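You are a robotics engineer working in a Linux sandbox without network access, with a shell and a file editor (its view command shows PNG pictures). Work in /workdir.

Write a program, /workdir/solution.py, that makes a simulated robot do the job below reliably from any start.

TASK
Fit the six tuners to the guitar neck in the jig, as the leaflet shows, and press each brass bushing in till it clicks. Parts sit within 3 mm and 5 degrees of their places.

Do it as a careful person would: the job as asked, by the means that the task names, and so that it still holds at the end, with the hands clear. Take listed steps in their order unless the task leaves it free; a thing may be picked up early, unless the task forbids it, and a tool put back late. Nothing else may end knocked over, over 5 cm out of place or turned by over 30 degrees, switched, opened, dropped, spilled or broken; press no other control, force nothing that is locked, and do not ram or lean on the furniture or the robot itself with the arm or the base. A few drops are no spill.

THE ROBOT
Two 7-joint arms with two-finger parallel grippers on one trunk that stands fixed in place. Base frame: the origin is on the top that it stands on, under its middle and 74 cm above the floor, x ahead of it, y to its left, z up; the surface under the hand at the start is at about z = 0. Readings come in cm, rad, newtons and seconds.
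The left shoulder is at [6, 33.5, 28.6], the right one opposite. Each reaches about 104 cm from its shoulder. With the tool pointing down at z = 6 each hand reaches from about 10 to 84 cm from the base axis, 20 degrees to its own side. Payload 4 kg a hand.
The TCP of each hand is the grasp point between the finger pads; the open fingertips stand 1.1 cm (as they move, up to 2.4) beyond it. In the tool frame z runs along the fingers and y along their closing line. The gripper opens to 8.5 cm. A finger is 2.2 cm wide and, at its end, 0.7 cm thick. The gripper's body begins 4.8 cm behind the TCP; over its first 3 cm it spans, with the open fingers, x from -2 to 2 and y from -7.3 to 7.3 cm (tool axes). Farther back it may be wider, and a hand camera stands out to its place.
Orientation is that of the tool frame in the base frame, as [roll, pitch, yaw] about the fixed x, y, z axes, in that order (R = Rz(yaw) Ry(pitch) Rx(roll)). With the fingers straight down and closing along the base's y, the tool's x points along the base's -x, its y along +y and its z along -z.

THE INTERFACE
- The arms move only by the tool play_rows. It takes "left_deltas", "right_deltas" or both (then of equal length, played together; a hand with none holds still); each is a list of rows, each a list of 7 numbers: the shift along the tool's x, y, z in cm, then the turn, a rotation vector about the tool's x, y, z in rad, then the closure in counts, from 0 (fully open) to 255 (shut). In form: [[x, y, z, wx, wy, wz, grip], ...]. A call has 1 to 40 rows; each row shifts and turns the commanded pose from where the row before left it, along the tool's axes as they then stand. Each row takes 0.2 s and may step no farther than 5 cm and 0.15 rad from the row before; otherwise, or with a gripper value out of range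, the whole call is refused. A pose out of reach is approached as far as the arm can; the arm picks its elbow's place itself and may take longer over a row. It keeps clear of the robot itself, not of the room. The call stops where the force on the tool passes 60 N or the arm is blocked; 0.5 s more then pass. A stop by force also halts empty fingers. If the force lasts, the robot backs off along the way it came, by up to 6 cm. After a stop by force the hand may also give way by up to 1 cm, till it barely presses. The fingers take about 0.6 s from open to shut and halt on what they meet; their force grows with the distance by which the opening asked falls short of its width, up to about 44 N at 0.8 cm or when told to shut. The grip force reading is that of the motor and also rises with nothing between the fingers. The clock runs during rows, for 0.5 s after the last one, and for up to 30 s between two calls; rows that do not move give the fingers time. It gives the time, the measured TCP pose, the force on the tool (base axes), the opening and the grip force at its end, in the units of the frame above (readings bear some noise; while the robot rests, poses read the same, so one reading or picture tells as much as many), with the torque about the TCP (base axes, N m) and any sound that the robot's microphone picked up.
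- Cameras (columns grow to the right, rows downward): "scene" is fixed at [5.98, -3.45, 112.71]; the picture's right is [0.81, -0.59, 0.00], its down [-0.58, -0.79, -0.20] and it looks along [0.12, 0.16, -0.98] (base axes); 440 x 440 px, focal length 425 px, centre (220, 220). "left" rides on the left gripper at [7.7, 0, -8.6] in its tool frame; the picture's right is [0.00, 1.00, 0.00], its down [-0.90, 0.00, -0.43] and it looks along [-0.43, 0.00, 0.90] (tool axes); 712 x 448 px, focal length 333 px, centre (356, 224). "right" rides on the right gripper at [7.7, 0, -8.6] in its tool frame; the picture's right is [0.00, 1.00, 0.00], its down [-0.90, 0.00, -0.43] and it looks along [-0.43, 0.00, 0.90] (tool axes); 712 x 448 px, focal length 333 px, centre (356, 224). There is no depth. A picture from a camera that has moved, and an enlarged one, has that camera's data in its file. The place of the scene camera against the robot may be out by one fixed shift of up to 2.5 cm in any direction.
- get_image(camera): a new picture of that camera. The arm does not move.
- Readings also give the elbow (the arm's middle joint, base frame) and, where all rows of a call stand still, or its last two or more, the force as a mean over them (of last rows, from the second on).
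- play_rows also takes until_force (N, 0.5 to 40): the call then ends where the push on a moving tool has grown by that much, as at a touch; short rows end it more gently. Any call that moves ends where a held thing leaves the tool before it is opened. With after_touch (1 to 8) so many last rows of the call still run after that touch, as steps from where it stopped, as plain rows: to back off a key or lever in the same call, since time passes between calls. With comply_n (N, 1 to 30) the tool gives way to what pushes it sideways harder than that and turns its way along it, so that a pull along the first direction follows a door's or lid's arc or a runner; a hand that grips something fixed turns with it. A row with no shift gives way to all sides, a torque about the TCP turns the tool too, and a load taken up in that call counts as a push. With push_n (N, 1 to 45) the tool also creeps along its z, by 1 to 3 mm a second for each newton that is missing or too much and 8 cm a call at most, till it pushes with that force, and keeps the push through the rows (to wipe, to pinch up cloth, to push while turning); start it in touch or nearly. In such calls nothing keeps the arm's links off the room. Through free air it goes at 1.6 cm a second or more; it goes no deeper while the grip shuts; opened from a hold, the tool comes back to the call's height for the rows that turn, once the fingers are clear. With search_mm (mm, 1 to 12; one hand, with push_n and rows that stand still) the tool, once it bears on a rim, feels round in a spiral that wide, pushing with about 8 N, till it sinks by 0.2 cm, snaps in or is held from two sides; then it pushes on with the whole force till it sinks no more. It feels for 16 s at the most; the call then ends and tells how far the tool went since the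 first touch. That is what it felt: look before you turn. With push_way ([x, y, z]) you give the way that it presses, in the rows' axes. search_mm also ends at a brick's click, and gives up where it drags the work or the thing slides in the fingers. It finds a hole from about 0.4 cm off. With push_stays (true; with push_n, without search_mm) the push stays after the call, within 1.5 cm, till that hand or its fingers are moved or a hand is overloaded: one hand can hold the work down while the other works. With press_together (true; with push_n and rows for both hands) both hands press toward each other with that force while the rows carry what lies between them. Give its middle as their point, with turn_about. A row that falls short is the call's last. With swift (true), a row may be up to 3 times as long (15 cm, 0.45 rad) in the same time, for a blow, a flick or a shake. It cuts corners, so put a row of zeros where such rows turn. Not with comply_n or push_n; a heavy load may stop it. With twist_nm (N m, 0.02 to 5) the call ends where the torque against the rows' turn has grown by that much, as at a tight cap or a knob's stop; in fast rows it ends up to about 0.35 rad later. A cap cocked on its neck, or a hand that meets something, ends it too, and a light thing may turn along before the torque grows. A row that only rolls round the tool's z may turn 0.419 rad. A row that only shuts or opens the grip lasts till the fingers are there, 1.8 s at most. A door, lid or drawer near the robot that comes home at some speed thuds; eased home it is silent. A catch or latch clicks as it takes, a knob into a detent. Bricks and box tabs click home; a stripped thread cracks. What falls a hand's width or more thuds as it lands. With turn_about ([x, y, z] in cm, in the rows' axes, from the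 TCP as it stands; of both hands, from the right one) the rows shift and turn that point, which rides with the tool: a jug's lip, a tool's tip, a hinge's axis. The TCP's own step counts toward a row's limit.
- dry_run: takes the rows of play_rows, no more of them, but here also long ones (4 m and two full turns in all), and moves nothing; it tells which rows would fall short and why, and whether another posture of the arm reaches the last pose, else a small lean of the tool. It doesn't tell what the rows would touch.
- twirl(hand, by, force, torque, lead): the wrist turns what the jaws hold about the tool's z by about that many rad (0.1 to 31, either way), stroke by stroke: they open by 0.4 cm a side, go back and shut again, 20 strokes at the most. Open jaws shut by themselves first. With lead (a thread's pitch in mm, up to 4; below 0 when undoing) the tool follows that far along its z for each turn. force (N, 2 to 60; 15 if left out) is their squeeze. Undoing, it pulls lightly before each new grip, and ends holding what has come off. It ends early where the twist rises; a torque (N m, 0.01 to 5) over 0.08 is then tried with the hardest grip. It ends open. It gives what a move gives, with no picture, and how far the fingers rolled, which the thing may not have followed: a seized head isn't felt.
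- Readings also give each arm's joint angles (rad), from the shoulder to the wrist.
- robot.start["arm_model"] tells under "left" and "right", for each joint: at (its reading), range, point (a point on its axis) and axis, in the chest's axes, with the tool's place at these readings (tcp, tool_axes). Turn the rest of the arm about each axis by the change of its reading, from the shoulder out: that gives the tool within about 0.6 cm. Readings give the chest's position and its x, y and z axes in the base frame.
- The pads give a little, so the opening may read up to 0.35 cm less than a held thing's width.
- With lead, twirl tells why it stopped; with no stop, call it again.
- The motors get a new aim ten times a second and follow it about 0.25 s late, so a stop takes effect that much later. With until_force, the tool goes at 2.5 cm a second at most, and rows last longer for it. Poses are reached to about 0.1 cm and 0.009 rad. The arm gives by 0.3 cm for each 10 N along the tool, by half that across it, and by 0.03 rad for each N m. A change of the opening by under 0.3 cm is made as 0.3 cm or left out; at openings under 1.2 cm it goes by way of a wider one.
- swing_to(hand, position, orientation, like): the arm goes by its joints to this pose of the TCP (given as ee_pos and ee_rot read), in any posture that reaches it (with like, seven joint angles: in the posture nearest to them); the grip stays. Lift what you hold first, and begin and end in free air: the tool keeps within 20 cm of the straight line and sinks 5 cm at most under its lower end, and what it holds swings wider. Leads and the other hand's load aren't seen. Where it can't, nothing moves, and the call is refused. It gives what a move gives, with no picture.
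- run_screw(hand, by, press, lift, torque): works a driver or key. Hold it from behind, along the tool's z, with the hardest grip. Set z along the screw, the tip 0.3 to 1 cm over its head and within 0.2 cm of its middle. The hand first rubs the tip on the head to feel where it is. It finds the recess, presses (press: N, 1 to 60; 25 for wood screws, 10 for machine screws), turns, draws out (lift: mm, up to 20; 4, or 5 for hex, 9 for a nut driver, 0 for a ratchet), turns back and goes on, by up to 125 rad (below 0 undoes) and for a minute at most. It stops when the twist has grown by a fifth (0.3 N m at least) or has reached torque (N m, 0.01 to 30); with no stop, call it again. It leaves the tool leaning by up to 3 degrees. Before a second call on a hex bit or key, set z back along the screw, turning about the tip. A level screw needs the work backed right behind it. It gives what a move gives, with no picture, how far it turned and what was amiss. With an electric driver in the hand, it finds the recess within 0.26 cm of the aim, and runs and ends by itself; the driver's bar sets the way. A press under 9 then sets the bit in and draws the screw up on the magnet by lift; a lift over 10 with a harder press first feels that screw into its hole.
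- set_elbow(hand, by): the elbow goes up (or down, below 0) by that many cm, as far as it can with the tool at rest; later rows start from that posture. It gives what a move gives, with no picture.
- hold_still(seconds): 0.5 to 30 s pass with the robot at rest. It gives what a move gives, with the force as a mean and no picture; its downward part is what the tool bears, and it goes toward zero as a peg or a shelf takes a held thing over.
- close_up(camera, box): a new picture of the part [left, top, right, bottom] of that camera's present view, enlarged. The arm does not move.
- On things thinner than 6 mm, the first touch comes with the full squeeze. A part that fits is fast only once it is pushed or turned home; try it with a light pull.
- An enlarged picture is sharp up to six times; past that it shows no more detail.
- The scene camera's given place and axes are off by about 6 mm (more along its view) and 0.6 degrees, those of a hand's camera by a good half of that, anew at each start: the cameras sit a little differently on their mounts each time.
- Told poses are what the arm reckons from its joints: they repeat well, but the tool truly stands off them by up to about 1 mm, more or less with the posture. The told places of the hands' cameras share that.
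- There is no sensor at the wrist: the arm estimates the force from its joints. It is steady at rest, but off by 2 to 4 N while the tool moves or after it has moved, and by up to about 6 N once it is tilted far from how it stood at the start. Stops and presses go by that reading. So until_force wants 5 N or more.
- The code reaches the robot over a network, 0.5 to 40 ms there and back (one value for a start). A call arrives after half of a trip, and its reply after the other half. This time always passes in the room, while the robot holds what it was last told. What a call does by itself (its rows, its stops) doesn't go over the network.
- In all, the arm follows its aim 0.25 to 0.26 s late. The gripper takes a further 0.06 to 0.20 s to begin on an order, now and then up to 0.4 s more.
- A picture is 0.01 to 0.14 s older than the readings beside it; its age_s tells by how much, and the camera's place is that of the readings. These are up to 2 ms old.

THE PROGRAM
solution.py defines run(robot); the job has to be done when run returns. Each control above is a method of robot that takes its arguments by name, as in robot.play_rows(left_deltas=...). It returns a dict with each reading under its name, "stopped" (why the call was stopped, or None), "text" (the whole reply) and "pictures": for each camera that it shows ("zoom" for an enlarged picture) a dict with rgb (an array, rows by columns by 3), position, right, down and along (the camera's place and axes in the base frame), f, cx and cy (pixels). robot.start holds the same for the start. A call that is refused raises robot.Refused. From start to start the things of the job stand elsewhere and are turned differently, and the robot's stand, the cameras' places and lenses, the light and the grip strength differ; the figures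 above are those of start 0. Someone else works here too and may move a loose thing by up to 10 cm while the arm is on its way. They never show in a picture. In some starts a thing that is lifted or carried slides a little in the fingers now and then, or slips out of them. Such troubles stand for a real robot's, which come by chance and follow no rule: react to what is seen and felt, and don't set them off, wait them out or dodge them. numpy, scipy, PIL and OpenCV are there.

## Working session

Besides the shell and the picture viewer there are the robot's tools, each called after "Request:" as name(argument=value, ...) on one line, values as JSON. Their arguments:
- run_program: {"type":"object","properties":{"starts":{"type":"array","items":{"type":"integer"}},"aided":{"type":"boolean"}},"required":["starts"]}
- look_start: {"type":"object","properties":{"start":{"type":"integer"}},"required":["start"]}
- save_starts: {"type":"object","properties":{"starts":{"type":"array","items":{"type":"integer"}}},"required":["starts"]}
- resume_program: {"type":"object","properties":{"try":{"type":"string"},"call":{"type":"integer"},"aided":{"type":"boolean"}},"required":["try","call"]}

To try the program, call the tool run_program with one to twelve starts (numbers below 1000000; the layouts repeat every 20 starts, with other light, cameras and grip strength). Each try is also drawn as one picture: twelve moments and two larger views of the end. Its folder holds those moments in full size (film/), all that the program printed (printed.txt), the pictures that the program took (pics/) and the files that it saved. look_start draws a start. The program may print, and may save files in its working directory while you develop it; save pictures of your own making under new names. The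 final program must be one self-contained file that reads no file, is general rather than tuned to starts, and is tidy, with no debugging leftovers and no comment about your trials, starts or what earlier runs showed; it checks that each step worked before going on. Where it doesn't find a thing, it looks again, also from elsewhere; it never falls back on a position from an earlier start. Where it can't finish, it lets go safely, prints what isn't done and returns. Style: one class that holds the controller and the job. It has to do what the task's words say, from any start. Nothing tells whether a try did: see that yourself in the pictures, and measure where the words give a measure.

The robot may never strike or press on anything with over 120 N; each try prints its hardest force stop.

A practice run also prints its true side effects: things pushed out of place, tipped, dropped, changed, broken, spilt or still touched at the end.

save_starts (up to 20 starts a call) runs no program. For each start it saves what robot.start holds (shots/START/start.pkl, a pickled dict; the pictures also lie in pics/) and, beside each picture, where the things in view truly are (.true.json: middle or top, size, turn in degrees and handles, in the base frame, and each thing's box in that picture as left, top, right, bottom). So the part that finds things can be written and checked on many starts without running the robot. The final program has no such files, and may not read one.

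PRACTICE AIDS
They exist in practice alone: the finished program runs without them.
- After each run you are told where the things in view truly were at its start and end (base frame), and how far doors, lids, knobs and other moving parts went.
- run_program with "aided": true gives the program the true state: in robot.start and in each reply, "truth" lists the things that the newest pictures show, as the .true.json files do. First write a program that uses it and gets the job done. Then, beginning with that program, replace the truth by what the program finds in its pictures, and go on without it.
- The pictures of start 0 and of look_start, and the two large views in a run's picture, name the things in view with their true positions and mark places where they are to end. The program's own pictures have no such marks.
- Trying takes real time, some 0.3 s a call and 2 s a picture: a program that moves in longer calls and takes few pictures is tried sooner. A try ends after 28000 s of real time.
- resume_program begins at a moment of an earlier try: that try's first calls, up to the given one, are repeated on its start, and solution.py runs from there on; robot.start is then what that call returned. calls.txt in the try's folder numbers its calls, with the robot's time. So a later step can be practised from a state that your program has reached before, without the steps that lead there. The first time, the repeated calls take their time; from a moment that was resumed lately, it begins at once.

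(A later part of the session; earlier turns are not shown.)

Request:
run_program(starts=[20,24,25])

```text
start 20: the program ran to its end; ended at 757 s after 462 calls; force stops 0; side effects: none; picture: runs/034_start20/film.png
truly, at the start (base frame, cm): fretted guitar neck middle [44.2, -10.2, 1.4], turned -92.0 degrees; tuner middle [47.7, 37.3, 1.9], turned -159.0 degrees; tuner middle [26.2, 37.3, 1.9], turned 131.0 degrees; tuner middle [38.1, 39.3, 1.9], turned 45.0 degrees; tuner middle [58.3, 26.9, 1.9], turned -90.0 degrees; tuner middle [38.9, 31.6, 1.9], turned 60.0 degrees; tuner middle [42.8, 51.0, 1.9], turned 9.0 degrees; brass bushing middle [53.4, 22.9, 0.6], turned 84.0 degrees; brass bushing middle [26.1, -20.3, 0.6], turned 69.0 degrees; brass bushing middle [26.0, -12.1, 0.7], turned 88.0 degrees; fret wire carton middle [65.2, 60.0, 4.2], turned -88.0 degrees; nut blanks carton middle [65.2, 42.0, 4.2], turned -93.0 degrees; leaflet middle [66.2, -0.3, 13.3], turned -91.0 degrees
truly, at the end (base frame, cm): fretted guitar neck middle [32.3, -3.6, 4.5], turned -90.0 degrees; tuner middle [36.0, 17.0, 3.9], turned 91.0 degrees; tuner middle [28.6, 21.0, 3.9], turned -91.0 degrees; tuner middle [28.8, 25.0, 3.9], turned -90.0 degrees; tuner middle [35.8, 21.0, 3.9], turned 91.0 degrees; tuner middle [28.4, 17.0, 3.9], turned -91.0 degrees; tuner middle [35.6, 25.0, 3.9], turned 90.0 degrees; brass bushing middle [30.2, 21.0, 4.4], turned 97.0 degrees; brass bushing middle [34.3, 21.0, 4.4], turned 107.0 degrees; brass bushing middle [30.4, 25.0, 4.4], turned -68.0 degrees; brass bushing middle [34.1, 25.0, 4.4], turned 52.0 degrees; brass bushing middle [30.0, 17.0, 4.4], turned -79.0 degrees
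The job is done.

start 24: the program ran to its end; ended at 1133 s after 597 calls; force stops 0; side effects: none; picture: runs/034_start24/film.png
truly, at the start (base frame, cm): fretted guitar neck middle [45.2, -3.1, 1.4], turned -90.0 degrees; tuner middle [35.5, 55.4, 1.9], turned 123.0 degrees; tuner middle [40.7, 45.9, 1.9], turned -75.0 degrees; tuner middle [13.7, 2.8, 1.9], turned 6.0 degrees; tuner middle [52.4, 17.2, 1.9], turned 160.0 degrees; tuner middle [44.9, 37.7, 1.9], turned 19.0 degrees; tuner middle [58.3, 27.5, 1.9], turned -67.0 degrees; brass bushing middle [25.0, -6.8, 0.6], turned -150.0 degrees; brass bushing middle [30.1, 35.4, 0.6], turned -30.0 degrees; brass bushing middle [14.8, 9.1, 0.6], turned -81.0 degrees; leaflet middle [65.6, 3.0, 13.3], turned -90.0 degrees; strap pins carton middle [65.2, -43.0, 21.0], turned -98.0 degrees; dots carton middle [65.2, -36.0, 4.2], turned -90.0 degrees; nut blanks carton middle [65.2, 42.0, 4.2], turned -93.0 degrees
truly, at the end (base frame, cm): fretted guitar neck middle [32.2, -3.6, 4.5], turned -90.0 degrees; tuner middle [35.7, 25.1, 3.9], turned 91.0 degrees; tuner middle [35.8, 21.0, 3.9], turned 89.0 degrees; tuner middle [28.4, 17.0, 3.9], turned -90.0 degrees; tuner middle [28.6, 21.0, 3.9], turned -91.0 degrees; tuner middle [28.8, 25.0, 3.9], turned -90.0 degrees; tuner middle [36.0, 17.0, 3.9], turned 90.0 degrees; brass bushing middle [30.0, 17.0, 4.4], turned -66.0 degrees; brass bushing middle [34.3, 21.0, 4.4], turned 162.0 degrees; brass bushing middle [34.1, 25.0, 4.4], turned -101.0 degrees; brass bushing middle [30.2, 21.0, 4.4], turned -19.0 degrees; brass bushing middle [34.5, 17.0, 4.4], turned -142.0 degrees; brass bushing middle [30.4, 25.0, 4.4], turned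 -72.0 degrees
Setback: the bushing lies otherwise than was thought.
Setback: the bushing is not where it was.
Setback: the bushing lies otherwise than was thought.
Setback: the bushing lies otherwise than was thought.
Setback: the bushing lies otherwise than was thought.
Setback: the bushing lies otherwise than was thought.
Setback: the grip on the bushing failed.
The job is done.

start 25: the program ran to its end; ended at 809 s after 298 calls; force stops 0; side effects: none; picture: runs/034_start25/film.png
truly, at the start (base frame, cm): fretted guitar neck middle [56.5, -16.2, 1.4], turned -44.0 degrees; tuner middle [27.2, 21.7, 1.9], turned -33.0 degrees; tuner middle [13.7, 8.7, 1.9], turned 158.0 degrees; tuner middle [45.8, 21.1, 1.9], turned -109.0 degrees; tuner middle [11.3, -16.1, 1.9], turned 8.0 degrees; tuner middle [28.7, 12.8, 1.9], turned 173.0 degrees; tuner middle [21.8, 15.6, 1.9], turned -10.0 degrees; brass bushing middle [14.3, -22.4, 0.6], turned 38.0 degrees; brass bushing middle [29.7, -33.0, 0.6], turned 44.0 degrees; brass bushing middle [25.9, -14.9, 0.6], turned 19.0 degrees; brass bushing middle [19.6, -28.4, 0.6], turned 115.0 degrees; brass bushing middle [44.3, -35.3, 1.4], turned -140.0 degrees; brass bushing middle [23.2, -18.2, 0.6], turned 135.0 degrees; leaflet middle [65.9, 0.3, 13.3], turned -48.0 degrees; nut blanks carton middle [37.6, 33.4, 4.2], turned -48.0 degrees
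truly, at the end (base frame, cm): fretted guitar neck middle [56.5, -16.2, 1.4], turned -44.0 degrees; tuner middle [31.7, -2.3, 3.9], turned 135.0 degrees; tuner middle [26.6, -7.3, 3.9], turned -45.0 degrees; tuner middle [34.1, -2.8, 3.9], turned -175.0 degrees; tuner middle [7.8, -14.6, 1.0], turned -115.0 degrees; tuner middle [29.3, -10.3, 3.9], turned -46.0 degrees; tuner middle [23.9, -4.4, 3.9], turned -45.0 degrees; brass bushing middle [14.3, -22.4, 0.6], turned 38.0 degrees; brass bushing middle [29.7, -33.0, 0.6], turned 44.0 degrees; brass bushing middle [25.9, -14.9, 0.6], turned 19.0 degrees; brass bushing middle [19.6, -28.4, 0.6], turned 115.0 degrees; brass bushing middle [44.3, -35.3, 1.4], turned -140.0 degrees; brass bushing middle [23.2, -18.2, 0.6], turned 135.0 degrees; copper wire spool middle [-12.6, 79.3, 22.0], turned -45.0 degrees; fret wire carton middle [24.9, 46.1, 4.2], turned -43.0 degrees
Setback: the tuner slipped out of the fingers.
Setback: the tuner slipped out of the fingers.
Setback: no clear way for the left arm.
Setback: no clear way for the left arm.
Setback: no clear way for the left arm.
Setback: no clear way for the left arm.
Setback: no clear way for the left arm.
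Setback: no clear way for the left arm.
Setback: no clear way for the left arm.
Setback: no clear way for the left arm.
Setback: no clear way for the left arm.
Setback: no clear way for the left arm.
Setback: no clear way for the left arm.
Setback: no clear way for the left arm.
Setback: no clear way for the left arm.
Setback: no clear way for the left arm.
Setback: no clear way for the left arm.
Setback: no clear way for the left arm.
Setback: no clear way for the left arm.
Setback: no clear way for the left arm.
Setback: no clear way for the left arm.
Setback: no clear way for the left arm.
Not done: tuner (far row, place 3), neck (on the jig), bushing (near row, place 1), bushing (near row, place 2), bushing (near row, place 3), bushing (far row, place 1), bushing (far row, place 2), bushing (far row, place 3)
```

```bash
cd /workdir; ls runs/034_start25 runs/034_start25/film; ls runs/034_start25/pics | wc -l; tail -30 runs/034_start25/calls.txt
```

```text
runs/034_start25:
calls.txt
film
film.png
pics
printed.txt
solution.py

runs/034_start25/film:
00_0s.png
01_32s.png
02_71s.png
03_95s.png
04_125s.png
05_159s.png
06_235s.png
07_294s.png
08_378s.png
09_481s.png
10_647s.png
11_809s.png
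164
269 554.6 s play_rows
270 555.4 s play_rows
271 555.4 s close_up
272 556.2 s play_rows
273 558.8 s play_rows
274 560.4 s play_rows
275 561.5 s play_rows
276 562.2 s play_rows
277 562.3 s close_up
278 568.0 s swing_to
279 569.1 s play_rows
280 582.8 s play_rows
281 595.7 s play_rows
282 608.6 s play_rows
283 621.5 s play_rows
284 634.5 s play_rows
285 647.3 s play_rows
286 660.1 s play_rows
287 673.0 s play_rows
288 685.6 s play_rows
289 698.1 s play_rows
290 710.1 s play_rows
291 722.2 s play_rows
292 734.0 s play_rows
293 746.0 s play_rows
294 758.2 s play_rows
295 771.1 s play_rows
296 783.4 s play_rows
297 796.2 s play_rows
298 809.1 s play_rows
```

View /workdir/runs/034_start25/film.png

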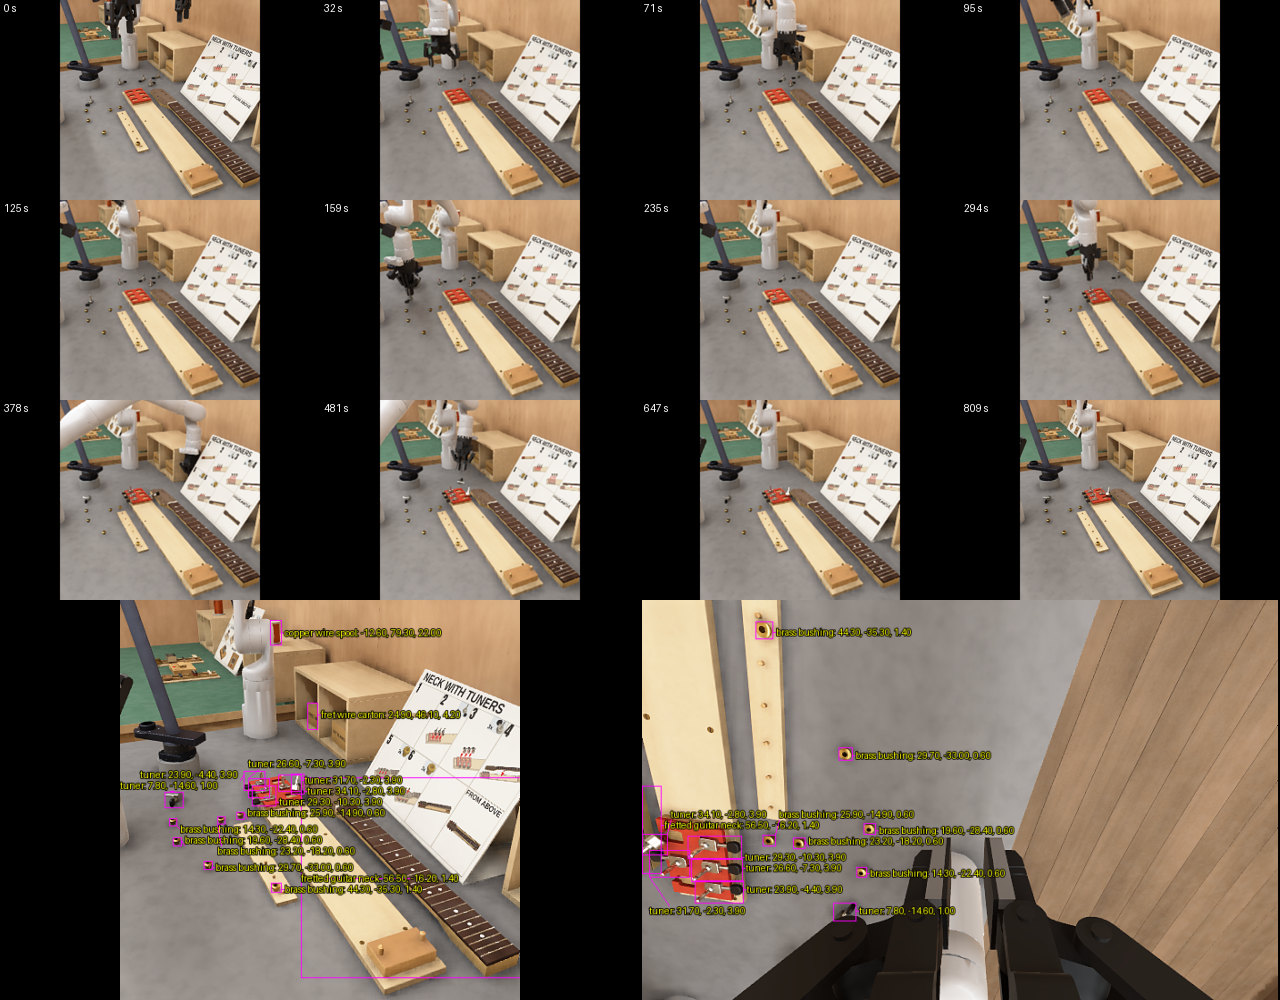

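```bash
cd /workdir; cat dev/parts/30_vision.py dev/parts/35_class.py
```

```text
# ------------------------------------------------------------------ vision

def aim(view, mount):
    """Set the view's camera pose from the told one and the correction of its mount."""
    view.pose = view.told @ shift(*mount[:3]) @ spin(*mount[3:])
    view.eye = view.pose[:3, 3]
    return view


def make_view(picture, mount, tool, opening):
    told = shift(*picture["position"])
    told[:3, :3] = Rotation.from_matrix(np.column_stack([picture[k] for k in ("right", "down", "along")])).as_matrix()
    rgb = picture["rgb"].astype(np.float32)
    tip, half = fingertip(opening), opening / 2
    fingers = [((-1.25, half - 0.05, tip - 4), (1.25, half + 0.9, tip + 0.15)),
               ((-1.25, half - 0.05, tip - 4), (1.25, half + 1.5, tip - 0.4)),
               ((-2.1, half - 0.6, tip - 8), (2.1, half + 3.8, tip - 3.3))]
    covers = [ConvexHull(carry(tool, box_corners(*corners) * (1, side, 1))).equations[:, :]
              for corners in fingers for side in (-1, 1)]
    return aim(Record(rgb=rgb, tone=np.log(rgb + 20), told=told, f=picture["f"], covers=covers,
                      centre=np.array([picture["cx"], picture["cy"]]) - 0.5, size=np.array(rgb.shape[1::-1])), mount)


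def project(view, points):
    local = (np.asarray(points, float) - view.eye) @ view.pose[:3, :3]
    return view.centre + view.f * local[..., :2] / np.maximum(local[..., 2:], 0.1)


def ground(view, pixels, z):
    """Where the rays through the pixels meet the level z."""
    pixels = np.asarray(pixels, float)
    rays = np.concatenate([(pixels - view.centre) / view.f, np.ones_like(pixels[..., :1])], -1) @ view.pose[:3, :3].T
    return view.eye + rays * (z - view.eye[2]) / np.minimum(rays[..., 2:], -1e-3)


def screened(points, eye, planes):
    """Whether a convex body lies between the points and the eye."""
    start = points @ planes[:, :3].T + planes[:, 3] + 0.01
    slope = (eye - points) @ planes[:, :3].T
    share = -start / np.where(np.abs(slope) < 1e-9, 1e-9, slope)
    return np.where(slope < 0, share, 0).max(1).clip(0) < np.where(slope >= 0, share, 1).min(1).clip(None, 1)


def in_sight(view, points, border=3):
    pixels = project(view, points)
    seen = ((pixels > border) & (pixels < view.size - 1 - border)).all(1)
    for planes in view.covers:
        seen[seen] = ~screened(points[seen], view.eye, planes)
    return seen


def covered_by(view, *things):
    """The view, knowing that things (shape, pose) hide what is behind them."""
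    more = [planes @ inverse(pose) for shape, pose in things for planes in shape.solids if planes is not None]
    return Record(**{**vars(view), "covers": view.covers + more})


def visible_edges(view, shape, pose):
    """The shape's edges that show in the view: places, pixels, outward normals there, and lengths."""
    eye = carry(inverse(pose), view.eye)
    toward = eye - shape.edges[:, :3]
    one, other = ((toward * shape.edges[:, k:k + 3]).sum(1) > 0 for k in (6, 9))
    keep = np.choose(shape.edges[:, 12].astype(int), [one != other, one, one | other])
    edges, owner = shape.edges[keep], shape.owner[keep]
    keep = np.ones(len(edges), bool)
    for k, planes in enumerate(shape.solids):
        if planes is not None:
            keep &= (owner == k) | ~screened(edges[:, :3], eye, planes)
    keep[keep] = in_sight(view, carry(pose, edges[keep, :3]))
    edges = edges[keep]
    points = carry(pose, edges[:, :3])
    pixels = project(view, points)
    along = project(view, carry(pose, edges[:, :3] + 0.01 * edges[:, 3:6])) - pixels
    outward = project(view, carry(pose, edges[:, :3] + 0.01 * (edges[:, 6:9] + edges[:, 9:12]))) - pixels
    normals = unit(along[:, ::-1] * (1, -1))
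    normals *= np.where((normals * outward).sum(1) < 0, -1, 1)[:, None]
    scale = view.f / ((points - view.eye) @ view.pose[:3, 2])
    lengths = edges[:, 13] * np.linalg.norm(along, axis=1) / (0.01 * scale)
    return Record(points=points, pixels=pixels, normals=normals, scale=scale, lengths=lengths)


def sample(image, pixels):
    pixels = np.asarray(pixels, np.float32)
    return cv2.remap(image, pixels[..., 0], pixels[..., 1], cv2.INTER_LINEAR, borderMode=cv2.BORDER_REPLICATE)


def redness(rgb):
    return (rgb[..., 0] - rgb[..., 1]) / (rgb[..., 0] + rgb[..., 1] + 10)


def edge_offsets(view, edges, reach, red):
    """For each model edge, the offsets (cm) and strengths (0 to 1) of the clearest picture edges near it."""
    scale = np.median(edges.scale)
    blur = max(0.8, min(0.1 * reach, 0.03) * scale)
    steps = np.arange(-int(reach * scale + 3 * blur + 2), int(reach * scale + 3 * blur + 3))
    pixels = edges.pixels[:, None] + steps[:, None] * edges.normals[:, None]
    along = edges.normals[:, None, ::-1] * (1, -1) * max(1.0, 0.022 * scale)
    profile = np.mean([sample(view.rgb if red else view.tone, pixels + k * along) for k in range(-2, 3)], axis=0)
    if red:
        slope = np.maximum(-gaussian_filter1d(redness(profile), blur, axis=1, order=1), 0) * blur
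    else:
        slope = np.linalg.norm(gaussian_filter1d(profile, blur, axis=1, order=1), axis=2) * blur
    before, here, after = slope[:, :-2], slope[:, 1:-1], slope[:, 2:]
    peaks = np.where((here >= before) & (here > after), here, 0)
    offsets = steps[1:-1] + 0.5 * (before - after) / np.minimum(before - 2 * here + after, -1e-9)
    order = np.argsort(-peaks, axis=1)[:, :4]
    peaks = np.take_along_axis(peaks, order, 1)
    strength = peaks ** 2 / (peaks ** 2 + 0.04 ** 2) * (peaks / np.maximum(peaks[:, :1], 1e-9)) ** 0.5
    return np.take_along_axis(offsets, order, 1) / edges.scale[:, None], strength


def fit(views, shape, pose, slack, reach=0.3, origin=None):
    """Refine a pose till the shape's edges lie on the pictures'.

    slack says how far it may be from the origin pose: sideways, up, in tilt and in turn.
    Returns the pose and the share of its visible edges that the pictures bear out.
    """
    origin = pose if origin is None else origin
    stiffness = np.diag(np.array(slack, float)[[0, 0, 1, 2, 2, 3]] ** -2.0)
    for stage in (reach, reach, reach / 2, max(reach / 4, 0.1), 0.08, 0.08):
        centre = carry(pose, shape.centre)
        gathered = []
        for view in views:
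            edges = visible_edges(view, shape, pose)
            if len(edges.points) >= 8:
                local = (edges.points - view.eye) @ view.pose[:3, :3]
                push = np.column_stack([edges.normals, -(edges.normals * local[:, :2]).sum(1) / local[:, 2]])
                push = push @ view.pose[:3, :3].T
                gathered.append((np.hstack([push, np.cross(edges.points - centre, push)]), edges.lengths,
                                 np.maximum(0.018, 0.6 / edges.scale), *edge_offsets(view, edges, stage, shape.red)))
        if not gathered:
            return pose, 0.0
        rows, lengths, grain, offsets, strength = (np.concatenate(item) for item in zip(*gathered))
        moved = np.r_[centre - carry(origin, shape.centre), origin[:3, :3] @ turn_between(origin, pose)]
        change = np.zeros(6)
        for share in (0.6, 0.45, 0.35, 0.25):
            spread = np.maximum(share * stage, grain)[:, None]
            pull = strength * np.exp(-0.5 * ((offsets - (rows @ change)[:, None]) / spread) ** 2)
            wanted = (pull * offsets).sum(1) / np.maximum(pull.sum(1), 1e-9)
            weight = pull.sum(1) / (pull.sum(1) + 0.15) * lengths / (0.3 * spread[:, 0] ** 2)
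            change = np.linalg.solve(rows.T @ (rows * weight[:, None]) + stiffness,
                                     rows.T @ (weight * wanted) - stiffness @ moved)
        pose = shift(*centre + change[:3]) @ spin(*change[3:]) @ shift(*-centre) @ pose
    support = (strength * np.exp(-0.5 * ((offsets - (rows @ change)[:, None]) / (1.5 * grain[:, None])) ** 2)).max(1)
    return pose, float(support @ lengths / lengths.sum())


def edge_maps(view, shrink):
    """Edge strength in eight directions, in a reduced picture."""
    tone = cv2.GaussianBlur(cv2.resize(view.tone, None, fx=shrink, fy=shrink, interpolation=cv2.INTER_AREA), (0, 0), 0.7)
    dx, dy = (cv2.Sobel(tone, cv2.CV_32F, *order, scale=0.125) for order in ((1, 0), (0, 1)))
    size = np.sqrt((dx ** 2 + dy ** 2).sum(2)) + 1e-6
    maps = []
    for angle in np.arange(8) * np.pi / 8:
        share = np.linalg.norm(dx * np.cos(angle) + dy * np.sin(angle), axis=2) / size
        strength = (size ** 2 / (size ** 2 + 0.05 ** 2) * share ** 8).astype(np.float32)
        maps.append(cv2.GaussianBlur(strength, (0, 0), 0.8))
    return np.array(maps)


def search(views, shape, poses, radius, keep=3):
    """Slide each of the poses about, level, within the radius; return those that match the pictures best."""
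    centre = carry(poses[0], shape.centre)
    step = max(0.07, radius / 20)
    steps = np.arange(-radius, radius + 1e-6, step)
    slides = np.array([(x, y, 0) for x in steps for y in steps if np.hypot(x, y) <= radius])
    shrinks = [min(1.0, np.linalg.norm(centre - view.eye) / (view.f * step)) for view in views]
    maps = [np.pad(edge_maps(view, shrink), ((0, 0), (1, 1), (1, 1))) for view, shrink in zip(views, shrinks)]
    found = []
    for pose in poses:
        total, length = np.zeros(len(slides)), 1.0
        for view, shrink, strength in zip(views, shrinks, maps):
            edges = visible_edges(view, shape, pose)
            cells = (project(view, edges.points[:, None] + slides) + 0.5) * shrink + 1
            x, y = np.clip(cells.astype(int), 0, np.array(strength.shape[:0:-1]) - 1).transpose(2, 0, 1)
            bins = np.round(np.arctan2(edges.normals[:, 1], edges.normals[:, 0]) * 8 / np.pi).astype(int) % 8
            total += edges.lengths @ strength[bins[:, None], y, x]
            length += edges.lengths.sum()
        found.append((total.max() / length, shift(*slides[total.argmax()]) @ pose))
    return [pose for _, pose in sorted(found, key=lambda item: -item[0])[:keep]]


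def locate(views, shape, poses, radius, slack, keep=3):
    """Search, then refine; return the best pose and its support."""
    fits = [fit(views, shape, pose, slack, max(0.2, radius / 10)) for pose in search(views, shape, poses, radius, keep)]
    return max(fits, key=lambda item: item[1])


def blobs(mask, least=1):
    """Pixel lists of the mask's connected patches."""
    count, labels, stats, _ = cv2.connectedComponentsWithStats(mask.astype(np.uint8))
    return [np.argwhere(labels[y:y + h, x:x + w] == k)[:, ::-1] + (x, y)
            for k, (x, y, w, h, area) in enumerate(stats) if k and area >= least]


def rectangle(points):
    """Pose, length and width of the smallest rectangle around points on a level."""
    centre, sides, angle = cv2.minAreaRect(points[:, :2].astype(np.float32))
    return shift(*centre) @ spin(z=np.radians(angle + 90 * (sides[1] > sides[0]))), max(sides), min(sides)


def nest_guesses(view):
    """Poses of the red patches that have the nest's size."""
    for patch in blobs(redness(cv2.GaussianBlur(view.rgb, (0, 0), 1)) > 0.36, 400):
        pose, length, width = rectangle(ground(view, patch, NEST_TOP))
        if abs(length - 13) < 1.2 and abs(width - 8.4) < 1.2:
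            yield pose


def spots(image, size):
    """How far each pixel rises above its surroundings, in patches up to that size (px) every way."""
    rises = []
    for angle in np.arange(8) * np.pi / 8:
        line = np.zeros((2 * int(size / 2) + 1,) * 2, np.uint8)
        ends = np.round(len(line) // 2 * (1 + np.outer((-1, 1), (np.cos(angle), np.sin(angle))))).astype(int)
        rises.append(cv2.morphologyEx(image, cv2.MORPH_TOPHAT, cv2.line(line, *ends.tolist(), 1)))
    return np.min(rises, axis=0)


def neck_guess(view, level=0.0):
    """The level pose that puts most of the neck's inlay dots on white spots, if enough of them match."""
    scale = view.f / (view.eye[2] - level)
    blue = cv2.GaussianBlur(view.tone[..., 2], (0, 0), 0.12 * scale)
    rise = spots(blue, 1.2 * scale + 2)
    y, x = np.nonzero((rise > 0.35) & (blue == cv2.dilate(blue, np.ones((int(0.6 * scale) | 1,) * 2))))
    pixels = np.column_stack([x, y])[np.argsort(-rise[y, x])[:120]]
    found = ground(view, pixels, level + BOARD_TOP) @ (1, 1j, 0)
    model = DOTS @ (1, 1j, 0)
    best = (3, None)
    for i, j in ((0, 2), (1, 3), (2, 6), (3, 7), (6, 8)):
        turns = (found - found[:, None]) / (model[j] - model[i])
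        for first, second in np.argwhere(np.abs(np.abs(turns) - 1) < 0.04):
            turn = turns[first, second]
            misses = np.abs(found[first] + (model - model[i]) * turn - found[:, None]).min(0)
            score = np.exp(-(misses / 0.35) ** 2).sum()
            if score > best[0]:
                anchor = found[first] - model[i] * turn / abs(turn)
                best = score, shift(anchor.real, anchor.imag, level) @ spin(z=np.angle(turn))
    return best


def settle_neck(view, pose):
    """Refine the pose of the neck at rest; it is level unless the picture clearly says otherwise."""
    flat = fit([view], NECK.shape, pose, (1, 0.01, 0.001, 0.03), 0.6)
    free = fit([view], NECK.shape, pose, (1, 1, 0.05, 0.03), 0.8)
    return max(flat, (free[0], free[1] - 0.08), key=lambda item: item[1])


def part_spots(view, kind):
    """Pixels that look like a tuner's black knob or like brass, the likeliest first."""
    shrink = min(1.0, 8 * view.eye[2] / view.f)
    scale = shrink * view.f / view.eye[2]
    tone = cv2.resize(view.tone, None, fx=shrink, fy=shrink, interpolation=cv2.INTER_AREA)
    tone = cv2.GaussianBlur(tone, (0, 0), 0.1 * scale)
    red, green, blue = tone.transpose(2, 0, 1)
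    if kind is TUNER:
        rise = spots(-tone.max(2), 3.2 * scale) - 1.5 * np.maximum(red - green - np.median(red - green), 0)
    else:
        rise = spots(green - blue, 2.8 * scale)
    rise = cv2.GaussianBlur(rise, (0, 0), 0.35 * scale)
    y, x = np.nonzero((rise > 0.21) & (rise == cv2.dilate(rise, np.ones((int(1.6 * scale) | 1,) * 2))))
    return (np.column_stack([x, y])[np.argsort(-rise[y, x])] + 0.5) / shrink - 0.5


def resting_poses(view, pixel, kind, blocks):
    """For each way to lie, the poses on top of the blocks that put the part's mark at the pixel."""
    levels = {round(middle[2, 3] + half[2], 1) for middle, half, _ in blocks if half[:2].min() > 1}
    for rest, count in kind.rests:
        if not count:
            continue
        mark = carry(rest, kind.mark)
        turned = [spin(z=2 * np.pi * k / count) @ shift(*-mark) @ rest for k in range(count)]
        options = [(level, shift(*ground(view, pixel, level + mark[2])) @ pose)
                   for level in levels if level < 7 for pose in turned]
        feet = np.array([(*carry(pose, kind.balance)[:2], level) for level, pose in options])
        poses = [pose for (_, pose), gap in zip(options, gaps(feet, 0, blocks)) if abs(gap) < 0.3]
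        if poses:
            yield poses


def settle(views, kind, pose):
    """Refine a loose part's pose; it leaves its level or tips only where the pictures clearly say so."""
    turn = 0.001 if kind is BUSHING and abs(pose[2, 2]) > 0.95 else 0.3
    flat = fit(views, kind.shape, pose, (1, 0.005, 0.003, turn), 0.2)
    free = fit(views, kind.shape, pose, (1, 0.3, 0.3, turn), 0.4)
    return max(flat, (free[0], free[1] - 0.1 - max(0, -0.05 - lowest(kind, free[0]))), key=lambda item: item[1])


def lowest(kind, pose):
    return carry(pose, kind.shape.edges[:, :3])[:, 2].min()


def leaning_poses(view, kind, pose):
    """Poses tipped this way and that from the given one, no lower than it, and in the same place in the picture."""
    centre = carry(pose, kind.shape.centre)
    rise = (view.eye - centre) / (view.eye - centre)[2]
    for angle, way, turn in product((0.3, 0.6), np.arange(8) * np.pi / 4, (0, 0.25, -0.25) if kind is TUNER else (0,)):
        tipped = shift(*centre) @ spin(angle * np.cos(way), angle * np.sin(way)) @ spin(z=turn) @ shift(*-centre) @ pose
        yield shift(*rise * max(0, lowest(kind, pose) - lowest(kind, tipped))) @ tipped


def identify(view, kind, groups):
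    """The best of the groups of likely poses, refined, and its support; a pose that explains more edges counts for more.

    Where none of them fits well, the part may be leaning on something.
    """
    def ranked(groups, keep):
        fits = [settle([view], kind, pose) for poses in groups for pose in search([view], kind.shape, poses, 1.1, keep)]
        return [(pose, support, visible_edges(view, kind.shape, pose).lengths.sum()) for pose, support in fits]

    def merit(item):
        return item[1] * np.sqrt(item[2])

    fits = sorted(ranked(groups, 2), key=merit)
    if fits and 0.27 < fits[-1][1] < 0.66:
        leaning = ranked([list(leaning_poses(view, kind, pose)) for pose, _, _ in fits[-3:]], 3)
        fits += [(pose, support - 0.07, length) for pose, support, length in leaning]
    pose, support, length = max(fits, key=merit, default=(None, 0.0, 0.0))
    return pose, support * min(1, length / kind.outline)


class TunerFitter:
    """Controls both arms and does the job."""

    def __init__(self, robot):
        self.robot, self.reading = robot, robot.start
        self.arms = {hand: read_arm(robot.start, hand) for hand in HANDS}
        self.aimed = {hand: self.tool(hand) for hand in HANDS}
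        self.way_out = dict.fromkeys(HANDS)
        self.closure = dict.fromkeys(HANDS, 0)
        self.mount = {hand: np.zeros(6) for hand in HANDS}
        self.lens = {}
        for hand in HANDS:
            view = make_view(robot.start["pictures"][hand], self.mount[hand], self.tool(hand), FULL_OPENING)
            self.lens[hand] = Record(place=inverse(self.tool(hand)) @ view.told, f=view.f, centre=view.centre, size=view.size)
        self.jig = self.held = self.clue = None
        self.fixtures, self.parts, self.seats, self.duds, self.failed = [], [], [], [], []
        self.clicks = 0
```

```bash
cd /workdir; cat dev/parts/40_motion.py dev/parts/50_look.py
```

```text
    # ------------------------------------------------------------ readings

    def tool(self, hand):
        pose = shift(*self.reading[hand + "_ee_pos"])
        pose[:3, :3] = Rotation.from_euler("xyz", self.reading[hand + "_ee_rot"]).as_matrix()
        return pose

    def posture(self, hand):
        return np.array(self.reading[hand + "_joint angles"], float)

    def opening(self, hand):
        return self.reading[hand + "_opening"]

    def command(self, control, **arguments):
        """Run one of the robot's controls and return why it stopped early, if it did."""
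        self.reading = getattr(self.robot, control)(**arguments)
        self.clicks += bool(re.search("heard:.*(snap|click)", self.reading["text"]))
        stopped, part = self.reading["stopped"], self.held
        if part is not None and ("left the tool" in str(stopped) or self.opening(part.hand) < part.width - 0.45):
            part.pose, self.held = self.tool(part.hand) @ part.in_hand, None
            self.aimed = {hand: self.tool(hand) for hand in HANDS}
            self.forget(part)
            raise Setback(f"the {part.kind.name} slipped out of the fingers")
        return stopped

    def known(self, kind):
        return [part for part in self.parts if part.kind is kind]

    def loose(self, kind):
        return [part for part in self.known(kind) if part.seat is None]

    def forget(self, part):
        """Give the part up as lost, and remember where to begin looking for it."""
        self.parts = [other for other in self.parts if other is not part]
        self.clue, self.duds = carry(part.pose, part.kind.shape.centre) * (1, 1, 0), []
        if part.seat is not None:
            part.seat.part, part.seat.done = None, False

    # ----------------------------------------------------------- obstacles

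    def trunk_blocks(self):
        """The trunk, its camera mast and both arms' bases."""
        return [block(np.eye(4), (0, 0, 0), (0, 0, 3.5), 5.0), block(np.eye(4), (-11, -2.7, 7), (7, 2.7, 11), 0.7),
                capsule((-0.5, 0, 10), (-19, 0, 100), 2.7), block(np.eye(4), (-30, -12, 88), (0, 12, 115)),
                *(capsule(arm.joints[0] * (1, 1, 0), arm.joints[1], 6.0) for arm in self.arms.values())]

    def robot_blocks(self, hand, other=None):
        """What of the robot a hand may meet, with the other arm in its present or the given posture."""
        other = self.posture(OTHER[hand]) if other is None else other
        (tool,), (joints,), _ = forward(self.arms[OTHER[hand]], other[None])
        reach = self.opening(OTHER[hand]) / 2 + 1.5
        return [*self.trunk_blocks(), capsule(joints[1], joints[3], 7.0), capsule(joints[3], joints[5], 6.5),
                capsule(joints[5], carry(tool, (0, 0, -12)), 6.0), block(tool, (-5, -7, -16), (9.5, 7, -3), 1.0),
                block(tool, (-1.1, -reach, -3), (1.1, reach, 2.4), 1.0)]

    def fixed_blocks(self):
        """The table, the wall and what stands fixed there; till the jig is found, a guess at their height."""
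        if self.jig is None:
            return placed(shift(z=21), TABLE)
        blocks = TABLE + placed(self.jig, JIG_BLOCKS) + [block(self.bench(), (42, -200, 0), (60, 200, 200))]
        for item in self.fixtures:
            blocks += placed(item.pose, item.blocks, item.margin)
        return blocks

    def part_blocks(self, parts):
        return [item for part in parts if part is not self.held for item in placed(part.pose, part.kind.blocks)]

    def room_blocks(self, without=None):
        """Everything known to stand on the bench."""
        return self.fixed_blocks() + self.part_blocks(part for part in self.parts if part is not without)

    def moving_balls(self, hand, opening=None):
        """The hand and what it holds, as balls in the tool frame."""
        balls = hand_balls(self.opening(hand) if opening is None else opening)
        if self.held is not None and self.held.hand == hand:
            load = self.held.kind.balls
            balls = np.vstack([balls, np.column_stack([carry(self.held.in_hand, load[:, :3]), load[:, 3]])])
        return balls

    def clearance(self, hand, postures, balls, blocks):
        """For each posture, the least distance of hand and arm from the blocks, and of hand from upper arm."""
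        tools, joints, _ = forward(self.arms[hand], postures)
        points = np.einsum("nij,kj->nki", tools[:, :3, :3], balls[:, :3]) + tools[:, None, :3, 3]
        links = [joints[:, 3] + share * (joints[:, 5] - joints[:, 3]) for share in np.linspace(0, 1, 6)]
        links += [joints[:, 3] + share * (joints[:, 1] - joints[:, 3]) for share in (0.16, 0.32, 0.48, 0.64)]
        radii = np.r_[balls[:, 3], np.linspace(7.5, 6, 6), np.full(4, 7.0)]
        upper, offsets = (joints[:, 3] - joints[:, 1])[:, None], points - joints[:, None, 1]
        shares = np.clip((offsets * upper).sum(2) / (upper ** 2).sum(2), 0, 1)
        own = np.linalg.norm(offsets - shares[..., None] * upper, axis=2) - balls[:, 3] - 7
        return np.minimum(own.min(1), gaps(np.concatenate([points, np.stack(links, 1)], 1), radii, blocks).min(1))

    def best_posture(self, hand, goals, balls, blocks, room=1.0, near=None):
        """Cost and joint angles at the first goal, from which the later goals lie in straight, clear reach."""
        arm = self.arms[hand]
        postures = along = postures_for(arm, goals[0])
        if not len(postures):
            return None
        cost = strain(postures) + 0.12 * np.abs(postures - (self.posture(hand) if near is None else near)).max(1)
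        good = self.clearance(hand, postures, balls, blocks) > room
        for goal in goals[1:]:
            along, reached = follow(arm, along, goal)
            good &= reached & (self.clearance(hand, along, balls[4:6], blocks) > 0)
            cost += strain(along)
        if not good.any():
            return None
        best = np.argmin(np.where(good, cost, np.inf))
        return cost[best], postures[best]

    # -------------------------------------------------------------- motion

    def route(self, hand, goal):
        """Postures that lead to the goal without touching anything, and above the height of stray parts."""
        arm, start, balls = self.arms[hand], self.posture(hand), self.moving_balls(hand)
        hazards = [(blocks, self.clearance(hand, np.array([start, goal]), balls, blocks))
                   for blocks in (placed(shift(z=3), TABLE), self.room_blocks() + self.robot_blocks(hand))]

        def clear(first, second):
            count = int(np.abs(second - first) @ (40, 40, 30, 30, 18, 18, 3 + np.abs(balls[:, 0]).max() / 3)) + 3
            postures = np.linspace(first, second, count)
            from_ends = np.linalg.norm(forward(arm, postures)[0][:, None, :3, 3] - tools[:, :3, 3], axis=2)
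            return all((self.clearance(hand, postures, balls, blocks)
                        > np.minimum(1.2, (at_ends - 0.15 + 0.1 * from_ends).min(1))).all() for blocks, at_ends in hazards)

        def raised(posture, tool, by):
            postures, good = follow(arm, posture[None], shift(*by) @ tool, 8)
            return postures[0] if good[0] else posture

        tools = forward(arm, np.array([start, goal]))[0]
        if clear(start, goal):
            return [goal]
        random = np.random.default_rng(0)
        lifts = [(0, 0, z) for z in (3, 7, 12, 20, 28)]
        lifts += [random.uniform((-15, -15, 0), (15, 15, 30)) for _ in range(12)]
        outward = [start] + [q for q in (raised(start, tools[0], by) for by in lifts) if clear(start, q)]
        inward = [goal] + [q for q in (raised(goal, tools[1], by) for by in lifts) if clear(q, goal)]
        pairs = sorted(np.ndindex(len(outward), len(inward)), key=lambda pair: sum(pair) + max(pair))
        for i, j in pairs[1:40]:
            if clear(outward[i], inward[j]):
                return outward[i:i + bool(i)] + inward[j:j + bool(j)] + [goal]
        for _ in range(250):
            i, j = random.integers(len(outward)), random.integers(len(inward))
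            via = outward[i] + random.random(7) * (inward[j] - outward[i]) + random.normal(0, 0.3, 7)
            via = np.clip(via, arm.limits[:, 0] + 0.1, arm.limits[:, 1] - 0.1)
            upright = forward(arm, via[None])[0][0, 2, 2] < -0.5
            if upright and clear(outward[i], via) and clear(via, inward[j]):
                return outward[i:i + bool(i)] + [via] + inward[j:j + bool(j)] + [goal]
        raise Setback(f"no clear way for the {hand} arm")

    def swing(self, hand, goal, splits=3):
        """Go by the joints, in pieces short enough to stay on the checked way."""
        ends = np.array([self.posture(hand), goal])
        if np.abs(ends[1] - ends[0]).max() < 0.004:
            return
        tools = forward(self.arms[hand], np.linspace(*ends, 9))[0]
        points = tools[:, :3, 3]
        stray = np.linalg.norm(points - np.linspace(points[0], points[-1], 9), axis=1).max()
        try:
            if stray > 12 or points[:, 2].min() < points[[0, -1], 2].min() - 3:
                raise self.robot.Refused("too far from a straight line")
            self.command("swing_to", hand=hand, position=points[-1].tolist(), like=goal.tolist(),
                         orientation=Rotation.from_matrix(tools[-1, :3, :3]).as_euler("xyz").tolist())
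        except self.robot.Refused as reason:  #D except self.robot.Refused:
            if "too far" not in str(reason): print("REFUSED", hand, ends, reason)  #D
            if splits:
                self.swing(hand, ends.mean(0), splits - 1)
                self.swing(hand, goal, splits - 1)
                return
            self.glide(hand, tools[-1])
        stopped = self.reading["stopped"]
        self.aimed[hand] = self.tool(hand) if stopped else tools[-1]
        if stopped:
            raise Setback(stopped)

    def travel(self, hand, goal):
        for posture in self.route(hand, goal):
            self.swing(hand, posture)

    def reach(self, hand, goals):
        """Bring the hand to the handiest of the poses that it can get to."""
        balls, blocks = self.moving_balls(hand), self.room_blocks() + self.robot_blocks(hand)
        options = [self.best_posture(hand, [goal], balls, blocks, 1.5) for goal in goals]
        for _, posture in sorted(filter(None, options), key=lambda option: option[0])[:3]:
            try:
                return self.travel(hand, posture)
            except Setback as reason:
                print(f"{hand} hand: {reason}")
        raise Setback(f"the {hand} hand cannot get there")

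    def glide(self, hand, goal, pace=2.0, **options):
        """Move straight to the goal, by so many cm a row; return why it stopped early, if it did."""
        pose = start = self.aimed[hand]
        way, turn = goal[:3, 3] - pose[:3, 3], turn_between(pose, goal)
        count = int(min(40, 1 + max(np.linalg.norm(way) / pace, np.linalg.norm(turn) / min(0.12, 0.06 * pace))))
        rows = []
        for _ in range(count):
            rows.append([*(way @ pose[:3, :3] / count).tolist(), *(turn / count).tolist(), self.closure[hand]])
            pose = pose @ spin(*turn / count)
        stopped = self.command("play_rows", **{hand + "_deltas": rows}, **options)
        if stopped:
            share = (self.tool(hand) - start)[:3, 3] @ way / max(way @ way, 1e-6)
            goal = shift(*share * way) @ start @ spin(*share * turn)
        self.aimed[hand] = goal if distance(goal, self.tool(hand)) < 0.3 else self.tool(hand)
        return stopped

    def come_out(self, hand):
        """Lift the hand off the work, and if it has gone in between things, take it back the same way."""
        if self.way_out[hand] is not None:
            self.glide(hand, shift(z=1.5) @ self.aimed[hand])
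            self.glide(hand, self.way_out[hand])
            self.way_out[hand] = None
        elif self.tool(hand)[2, 3] < 13:
            self.glide(hand, shift(z=4.5) @ self.aimed[hand])

    def push(self, hand, force, rows=3, **options):
        """Press straight down with the force (N)."""
        stopped = self.rest(hand, rows, push_n=force, push_way=(-self.tool(hand)[2, :3]).tolist(), **options)
        self.aimed[hand] = self.tool(hand)
        return stopped

    def rest(self, hand, rows, **options):
        return self.command("play_rows", **{hand + "_deltas": [[0] * 6 + [self.closure[hand]]] * rows}, **options)

    def set_opening(self, hand, opening):
        self.closure[hand] = int(np.clip(round((FULL_OPENING - opening) * 30), 0, 255))
        return self.rest(hand, 2)

    def parking(self, hand):
        """Posture that keeps an idle arm out to its own side."""
        side = 1 if hand == "left" else -1
        bearing = (0 if self.jig is None else self.bench_heading()) + side * 1.45
        posture = np.array([wrap(bearing) * np.sign(self.arms[hand].signs[0, 2]), -0.15, 0, 2.05, 0, 1.24, 0])
        posture[6] = np.clip(self.posture(hand)[6], -2.0, 2.0)
        return posture

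    def park(self, hand):
        if np.abs(self.posture(hand) - self.parking(hand)).max() > 0.3:
            self.travel(hand, self.parking(hand))

    def bench_heading(self):
        """The direction across the jig that leads away from the robot."""
        across = self.jig[:2, 1] * np.sign(self.jig[:2, 1] @ self.jig[:2, 3])
        return np.arctan2(across[1], across[0])

    # ------------------------------------------------------------- looking

    def camera(self, hand):
        """The hand's camera as it stands, without a picture."""
        lens = self.lens[hand]
        return aim(Record(**vars(lens), told=self.tool(hand) @ lens.place, covers=[]), self.mount[hand])

    def look(self, hand, points=None, margin=1.0):
        """Take a picture; given points, enlarge it to them and the margin (cm) around them."""
        if points is None:
            picture = self.robot.get_image(camera=hand)["pictures"][hand]
        else:
            camera = self.camera(hand)
            pixels = project(camera, points)
            border = margin * camera.f / np.linalg.norm(np.mean(points, axis=0) - camera.eye)
            size = camera.size * np.clip(((np.ptp(pixels, axis=0) + 2 * border) / camera.size).max(), 1 / 6, 0.95)
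            corner = np.clip((pixels.min(0) + pixels.max(0) - size) / 2, 0.01, camera.size - size - 0.01)
            picture = self.robot.close_up(camera=hand, box=[*corner.tolist(), *(corner + size).tolist()])["pictures"]["zoom"]
        return make_view(picture, self.mount[hand], self.tool(hand), self.opening(hand))

    def look_from(self, hand, target, reach, slant=0.0, yaws=(0, np.pi)):
        """Bring the camera over the target; the yaws count from the bench's direction."""
        base = 0 if self.jig is None else self.bench_heading()
        self.reach(hand, [camera_over(target, reach, base + yaw, slant) for yaw in yaws])

    def overlook(self, target, reach, slant=0.0, yaws=np.radians(np.arange(0, 360, 30))):
        """Bring the handier camera over the target; return its hand, or None if neither gets there."""
        def remoteness(hand):
            return abs(np.linalg.norm((self.arms[hand].joints[1] - target)[:2]) - 35)

        for hand in sorted(HANDS, key=remoteness):
            try:
                self.park(OTHER[hand])
                self.look_from(hand, target, reach, slant, yaws)
            except Setback as reason:
                print(reason)
                continue
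            if self.closure[hand]:
                self.set_opening(hand, FULL_OPENING)
            return hand
        return None

    def find_jig(self):
        for hand, target in (("left", (24, 22, 0)), ("right", (24, -20, 0)), ("left", (34, 10, 0)), ("right", (34, -8, 0)),
                             ("left", (30, 40, 0)), ("right", (30, -40, 0))):
            try:
                self.look_from(hand, target, 52, yaws=(-0.5, 0, 0.5))
            except Setback as reason:
                print(reason)
                continue
            for guess in nest_guesses(self.look(hand)):
                close = self.look(hand, carry(guess, NEST_CORNERS), 3)
                pose, support = max((fit([close], NEST_SHAPE, guess @ spin(z=turn), (1, 0.5, 0.01, 0.1), 0.6)
                                     for turn in (0, np.pi)), key=lambda item: item[1])
                if support > 0.4:
                    self.jig, self.fixtures = levelled(pose), fixtures()
                    for item in self.fixtures:
                        item.pose = self.bench() @ item.pose
                    return
        raise Setback("the jig was not found")

    def bench(self):
        """Frame at the jig's middle with x pointing away from the robot."""
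        return shift(*carry(self.jig, (-25, 0, 0))) @ spin(z=self.bench_heading())

    def calibrate(self, hand):
        """Find how the camera truly sits on the hand, by turning and shifting the hand over the nest."""
        self.park(OTHER[hand])
        above = carry(self.jig, (0, 0, 15))
        outward = np.arctan2(*(self.arms[hand].joints[1] - above)[1::-1])
        self.reach(hand, [shift(*above) @ pointing_down(outward + turn) for turn in (0, -0.3, 0.3)])
        middle = self.tool(hand)
        seen = []
        for move in (spin(z=-1.3), spin(z=1.3), shift(4, 0, -8), shift(2, 5, -2), shift(2, -5, -2)):
            self.glide(hand, middle @ move, 4.0)
            self.rest(hand, 2)
            view = self.look(hand, carry(self.jig, NEST_CORNERS), 1.5)
            pose, support = fit([view], NEST_SHAPE, self.jig, (1, 1, 0.03, 0.1), 0.8)
            if support > 0.4:
                seen.append((view.told, carry(inverse(view.pose) @ pose, NEST_CORNERS)))
        if len(seen) < 3:
            raise Setback(f"the {hand} camera does not see the nest well")

        def misfit(values):
            corners = carry(shift(*values[6:8]) @ spin(z=values[8]), NEST_CORNERS)
            mount = shift(*values[:3]) @ spin(*values[3:6])
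            errors = [(carry(told @ mount, points) - corners) / (0.03, 0.03, 0.06) for told, points in seen]
            return np.r_[np.ravel(errors), values[:3] / 0.3, values[3:6] / 0.006]

        result = least_squares(misfit, np.r_[np.zeros(6), self.jig[:2, 3], heading(self.jig)], loss="soft_l1")
        values = result.x
        self.mount[hand], self.jig = values[:6], shift(*values[6:8]) @ spin(z=values[8])


    # ----------------------------------------------------------- searching

    def survey(self):
        """Look the bench over: measure the furniture and note the parts."""
        views = []
        for x, y, slant, yaws in OUTLOOKS:
            hand = self.overlook(carry(self.bench(), (x, y, 0)), 55, slant, yaws)
            if hand:
                views.append(self.look(hand))
                self.measure_fixtures(views)
                self.scan(hand, views[-1])

    def measure_fixtures(self, views):
        for item in self.fixtures:
            seen = sum(visible_edges(view, item.shape, item.pose).lengths.sum() for view in views)
            if seen > 45:
                poses = [item.pose @ spin(z=turn) for turn in item.turns]
                pose, support = locate(views, item.shape, poses, item.leeway, (1, 0.003, 0.0003, 0.02))
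                print("  fixture", round(seen), ps(inverse(self.bench()) @ pose), round(support, 2))  #D
                if support > 0.45:
                    item.pose, item.leeway, item.margin = levelled(pose), 1.5, min(item.margin, 0.4)
            views = [covered_by(view, (item.shape, item.pose)) for view in views]

    def on_table(self, point):
        x, y, _ = carry(inverse(self.bench()), point)
        return -44 < x < 41 and -59 < y < 73

    def scan(self, hand, view):
        """Take a closer look at whatever in the view may be a part that is not yet known."""
        if not self.known(NECK):
            self.spot_neck(view)
        tall = [item for item in self.fixed_blocks() if item[0][2, 3] > 3] + self.trunk_blocks()
        view = covered_by(view, *((item.shape, item.pose) for item in self.fixtures if item.margin < 1))
        for kind in (TUNER, BUSHING):
            for pixel in part_spots(view, kind):
                point = ground(view, pixel, 0.6)
                ray = np.linspace(point, view.eye, 200)
                eyes = [eye for dud, eye in self.duds if np.linalg.norm(point - dud) < 1]
                if (len(self.known(kind)) == kind.count or not self.on_table(point) or not in_sight(view, ray[:1], 8)[0]
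                        or gaps(ray, -1, tall).min() < 0 or gaps(ray, 0.3, self.part_blocks(self.known(kind))).min() < 0
                        or len(eyes) > 3 or any(np.linalg.norm(view.eye - eye) < 5 for eye in eyes)):
                    continue
                pose = self.examine(hand, kind, point)[0]
                if pose is None:
                    self.duds.append((point, view.eye))
                elif all(distance(pose, other.pose) > 0.9 for other in self.known(kind)):
                    self.note_part(kind, pose)

    def spot_neck(self, view):
        guesses = [neck_guess(view, level) for level in (0.0, 1.5, 3.0, 4.5)]
        fits = [settle_neck(view, guess) for score, guess in guesses if score > 5.4]
        pose, support = max(fits, key=lambda item: item[1], default=(None, 0))
        print("  neck", [round(g[0], 1) for g in guesses], pose is not None and ps(pose), round(support, 2))  #D
        if support > 0.62:
            self.note_part(NECK, pose)

    def note_part(self, kind, pose):
        part = Record(kind=kind, pose=pose, seat=None)
        self.parts.append(part)
        for seat in self.seats if kind is not NECK else ():
            if seat.kind is kind and seat.part is None and self.sits(kind, inverse(self.jig @ seat.pose) @ pose):
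                self.occupy(seat, part)

    def occupy(self, seat, part):
        """Note that the part lies in the seat; a bushing is done only once it has been pressed."""
        seat.part, seat.done, part.seat, part.pose = part, part.kind is not BUSHING, seat, self.jig @ seat.pose

    @staticmethod
    def sits(kind, offset):
        """Whether a part that is off its seat by so much has found its way into it."""
        return (np.linalg.norm(offset[:2, 3]) < 0.25 and offset[2, 3] < kind.rim - 0.3
                and (tilt(offset) < 0.3 if kind is BUSHING else np.linalg.norm(turn_between(np.eye(4), offset)) < 0.07))

    def examine(self, hand, kind, point, *guesses):
        """Enlarge the picture round the point; return how a part lies whose mark is there (or None), and the view."""
        view = self.look(hand, [point], kind.span)
        pixel = project(view, point)
        groups = list(resting_poses(view, pixel, kind, self.fixed_blocks() + self.part_blocks(self.known(NECK))))
        for pose in (*guesses, *(self.jig @ seat.pose for seat in self.seats if seat.kind is kind and seat.part is None)):
            mark = carry(pose, kind.mark)
            if np.linalg.norm(ground(view, pixel, mark[2]) - mark) < 1.5:
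                groups.append([pose])
        pose, support = identify(view, kind, groups)
        self.note("examine", view, *([] if pose is None else [(kind.shape, pose)]), support=support)  #D
        return pose if support > kind.doubt else None, view

    def look_round(self, kind, thorough):
        """Look for missing parts: where one was last, then all over the bench, and if need be from close by."""
        def count():
            return len(self.known(kind))

        before, reach = count(), 55 if kind is NECK else 30
        outlooks = [] if self.clue is None else [(self.clue, reach), (self.clue, 45, -0.4)]
        outlooks += [(carry(self.bench(), (x, y, 0)), 55, slant, yaws) for x, y, slant, yaws in OUTLOOKS]
        if thorough:
            self.duds = []
            outlooks += [(carry(self.bench(), (x, y, 0)), reach + 8, slant) for slant in (0, -0.5)
                         for y in (25, 5, 50, -15, -38) for x in (-28, -10, 10, 26)]
        self.clue = None
        for outlook in outlooks:
            hand = self.overlook(*outlook)
            if hand:
                self.scan(hand, self.look(hand))
            if count() > before:
                return
```

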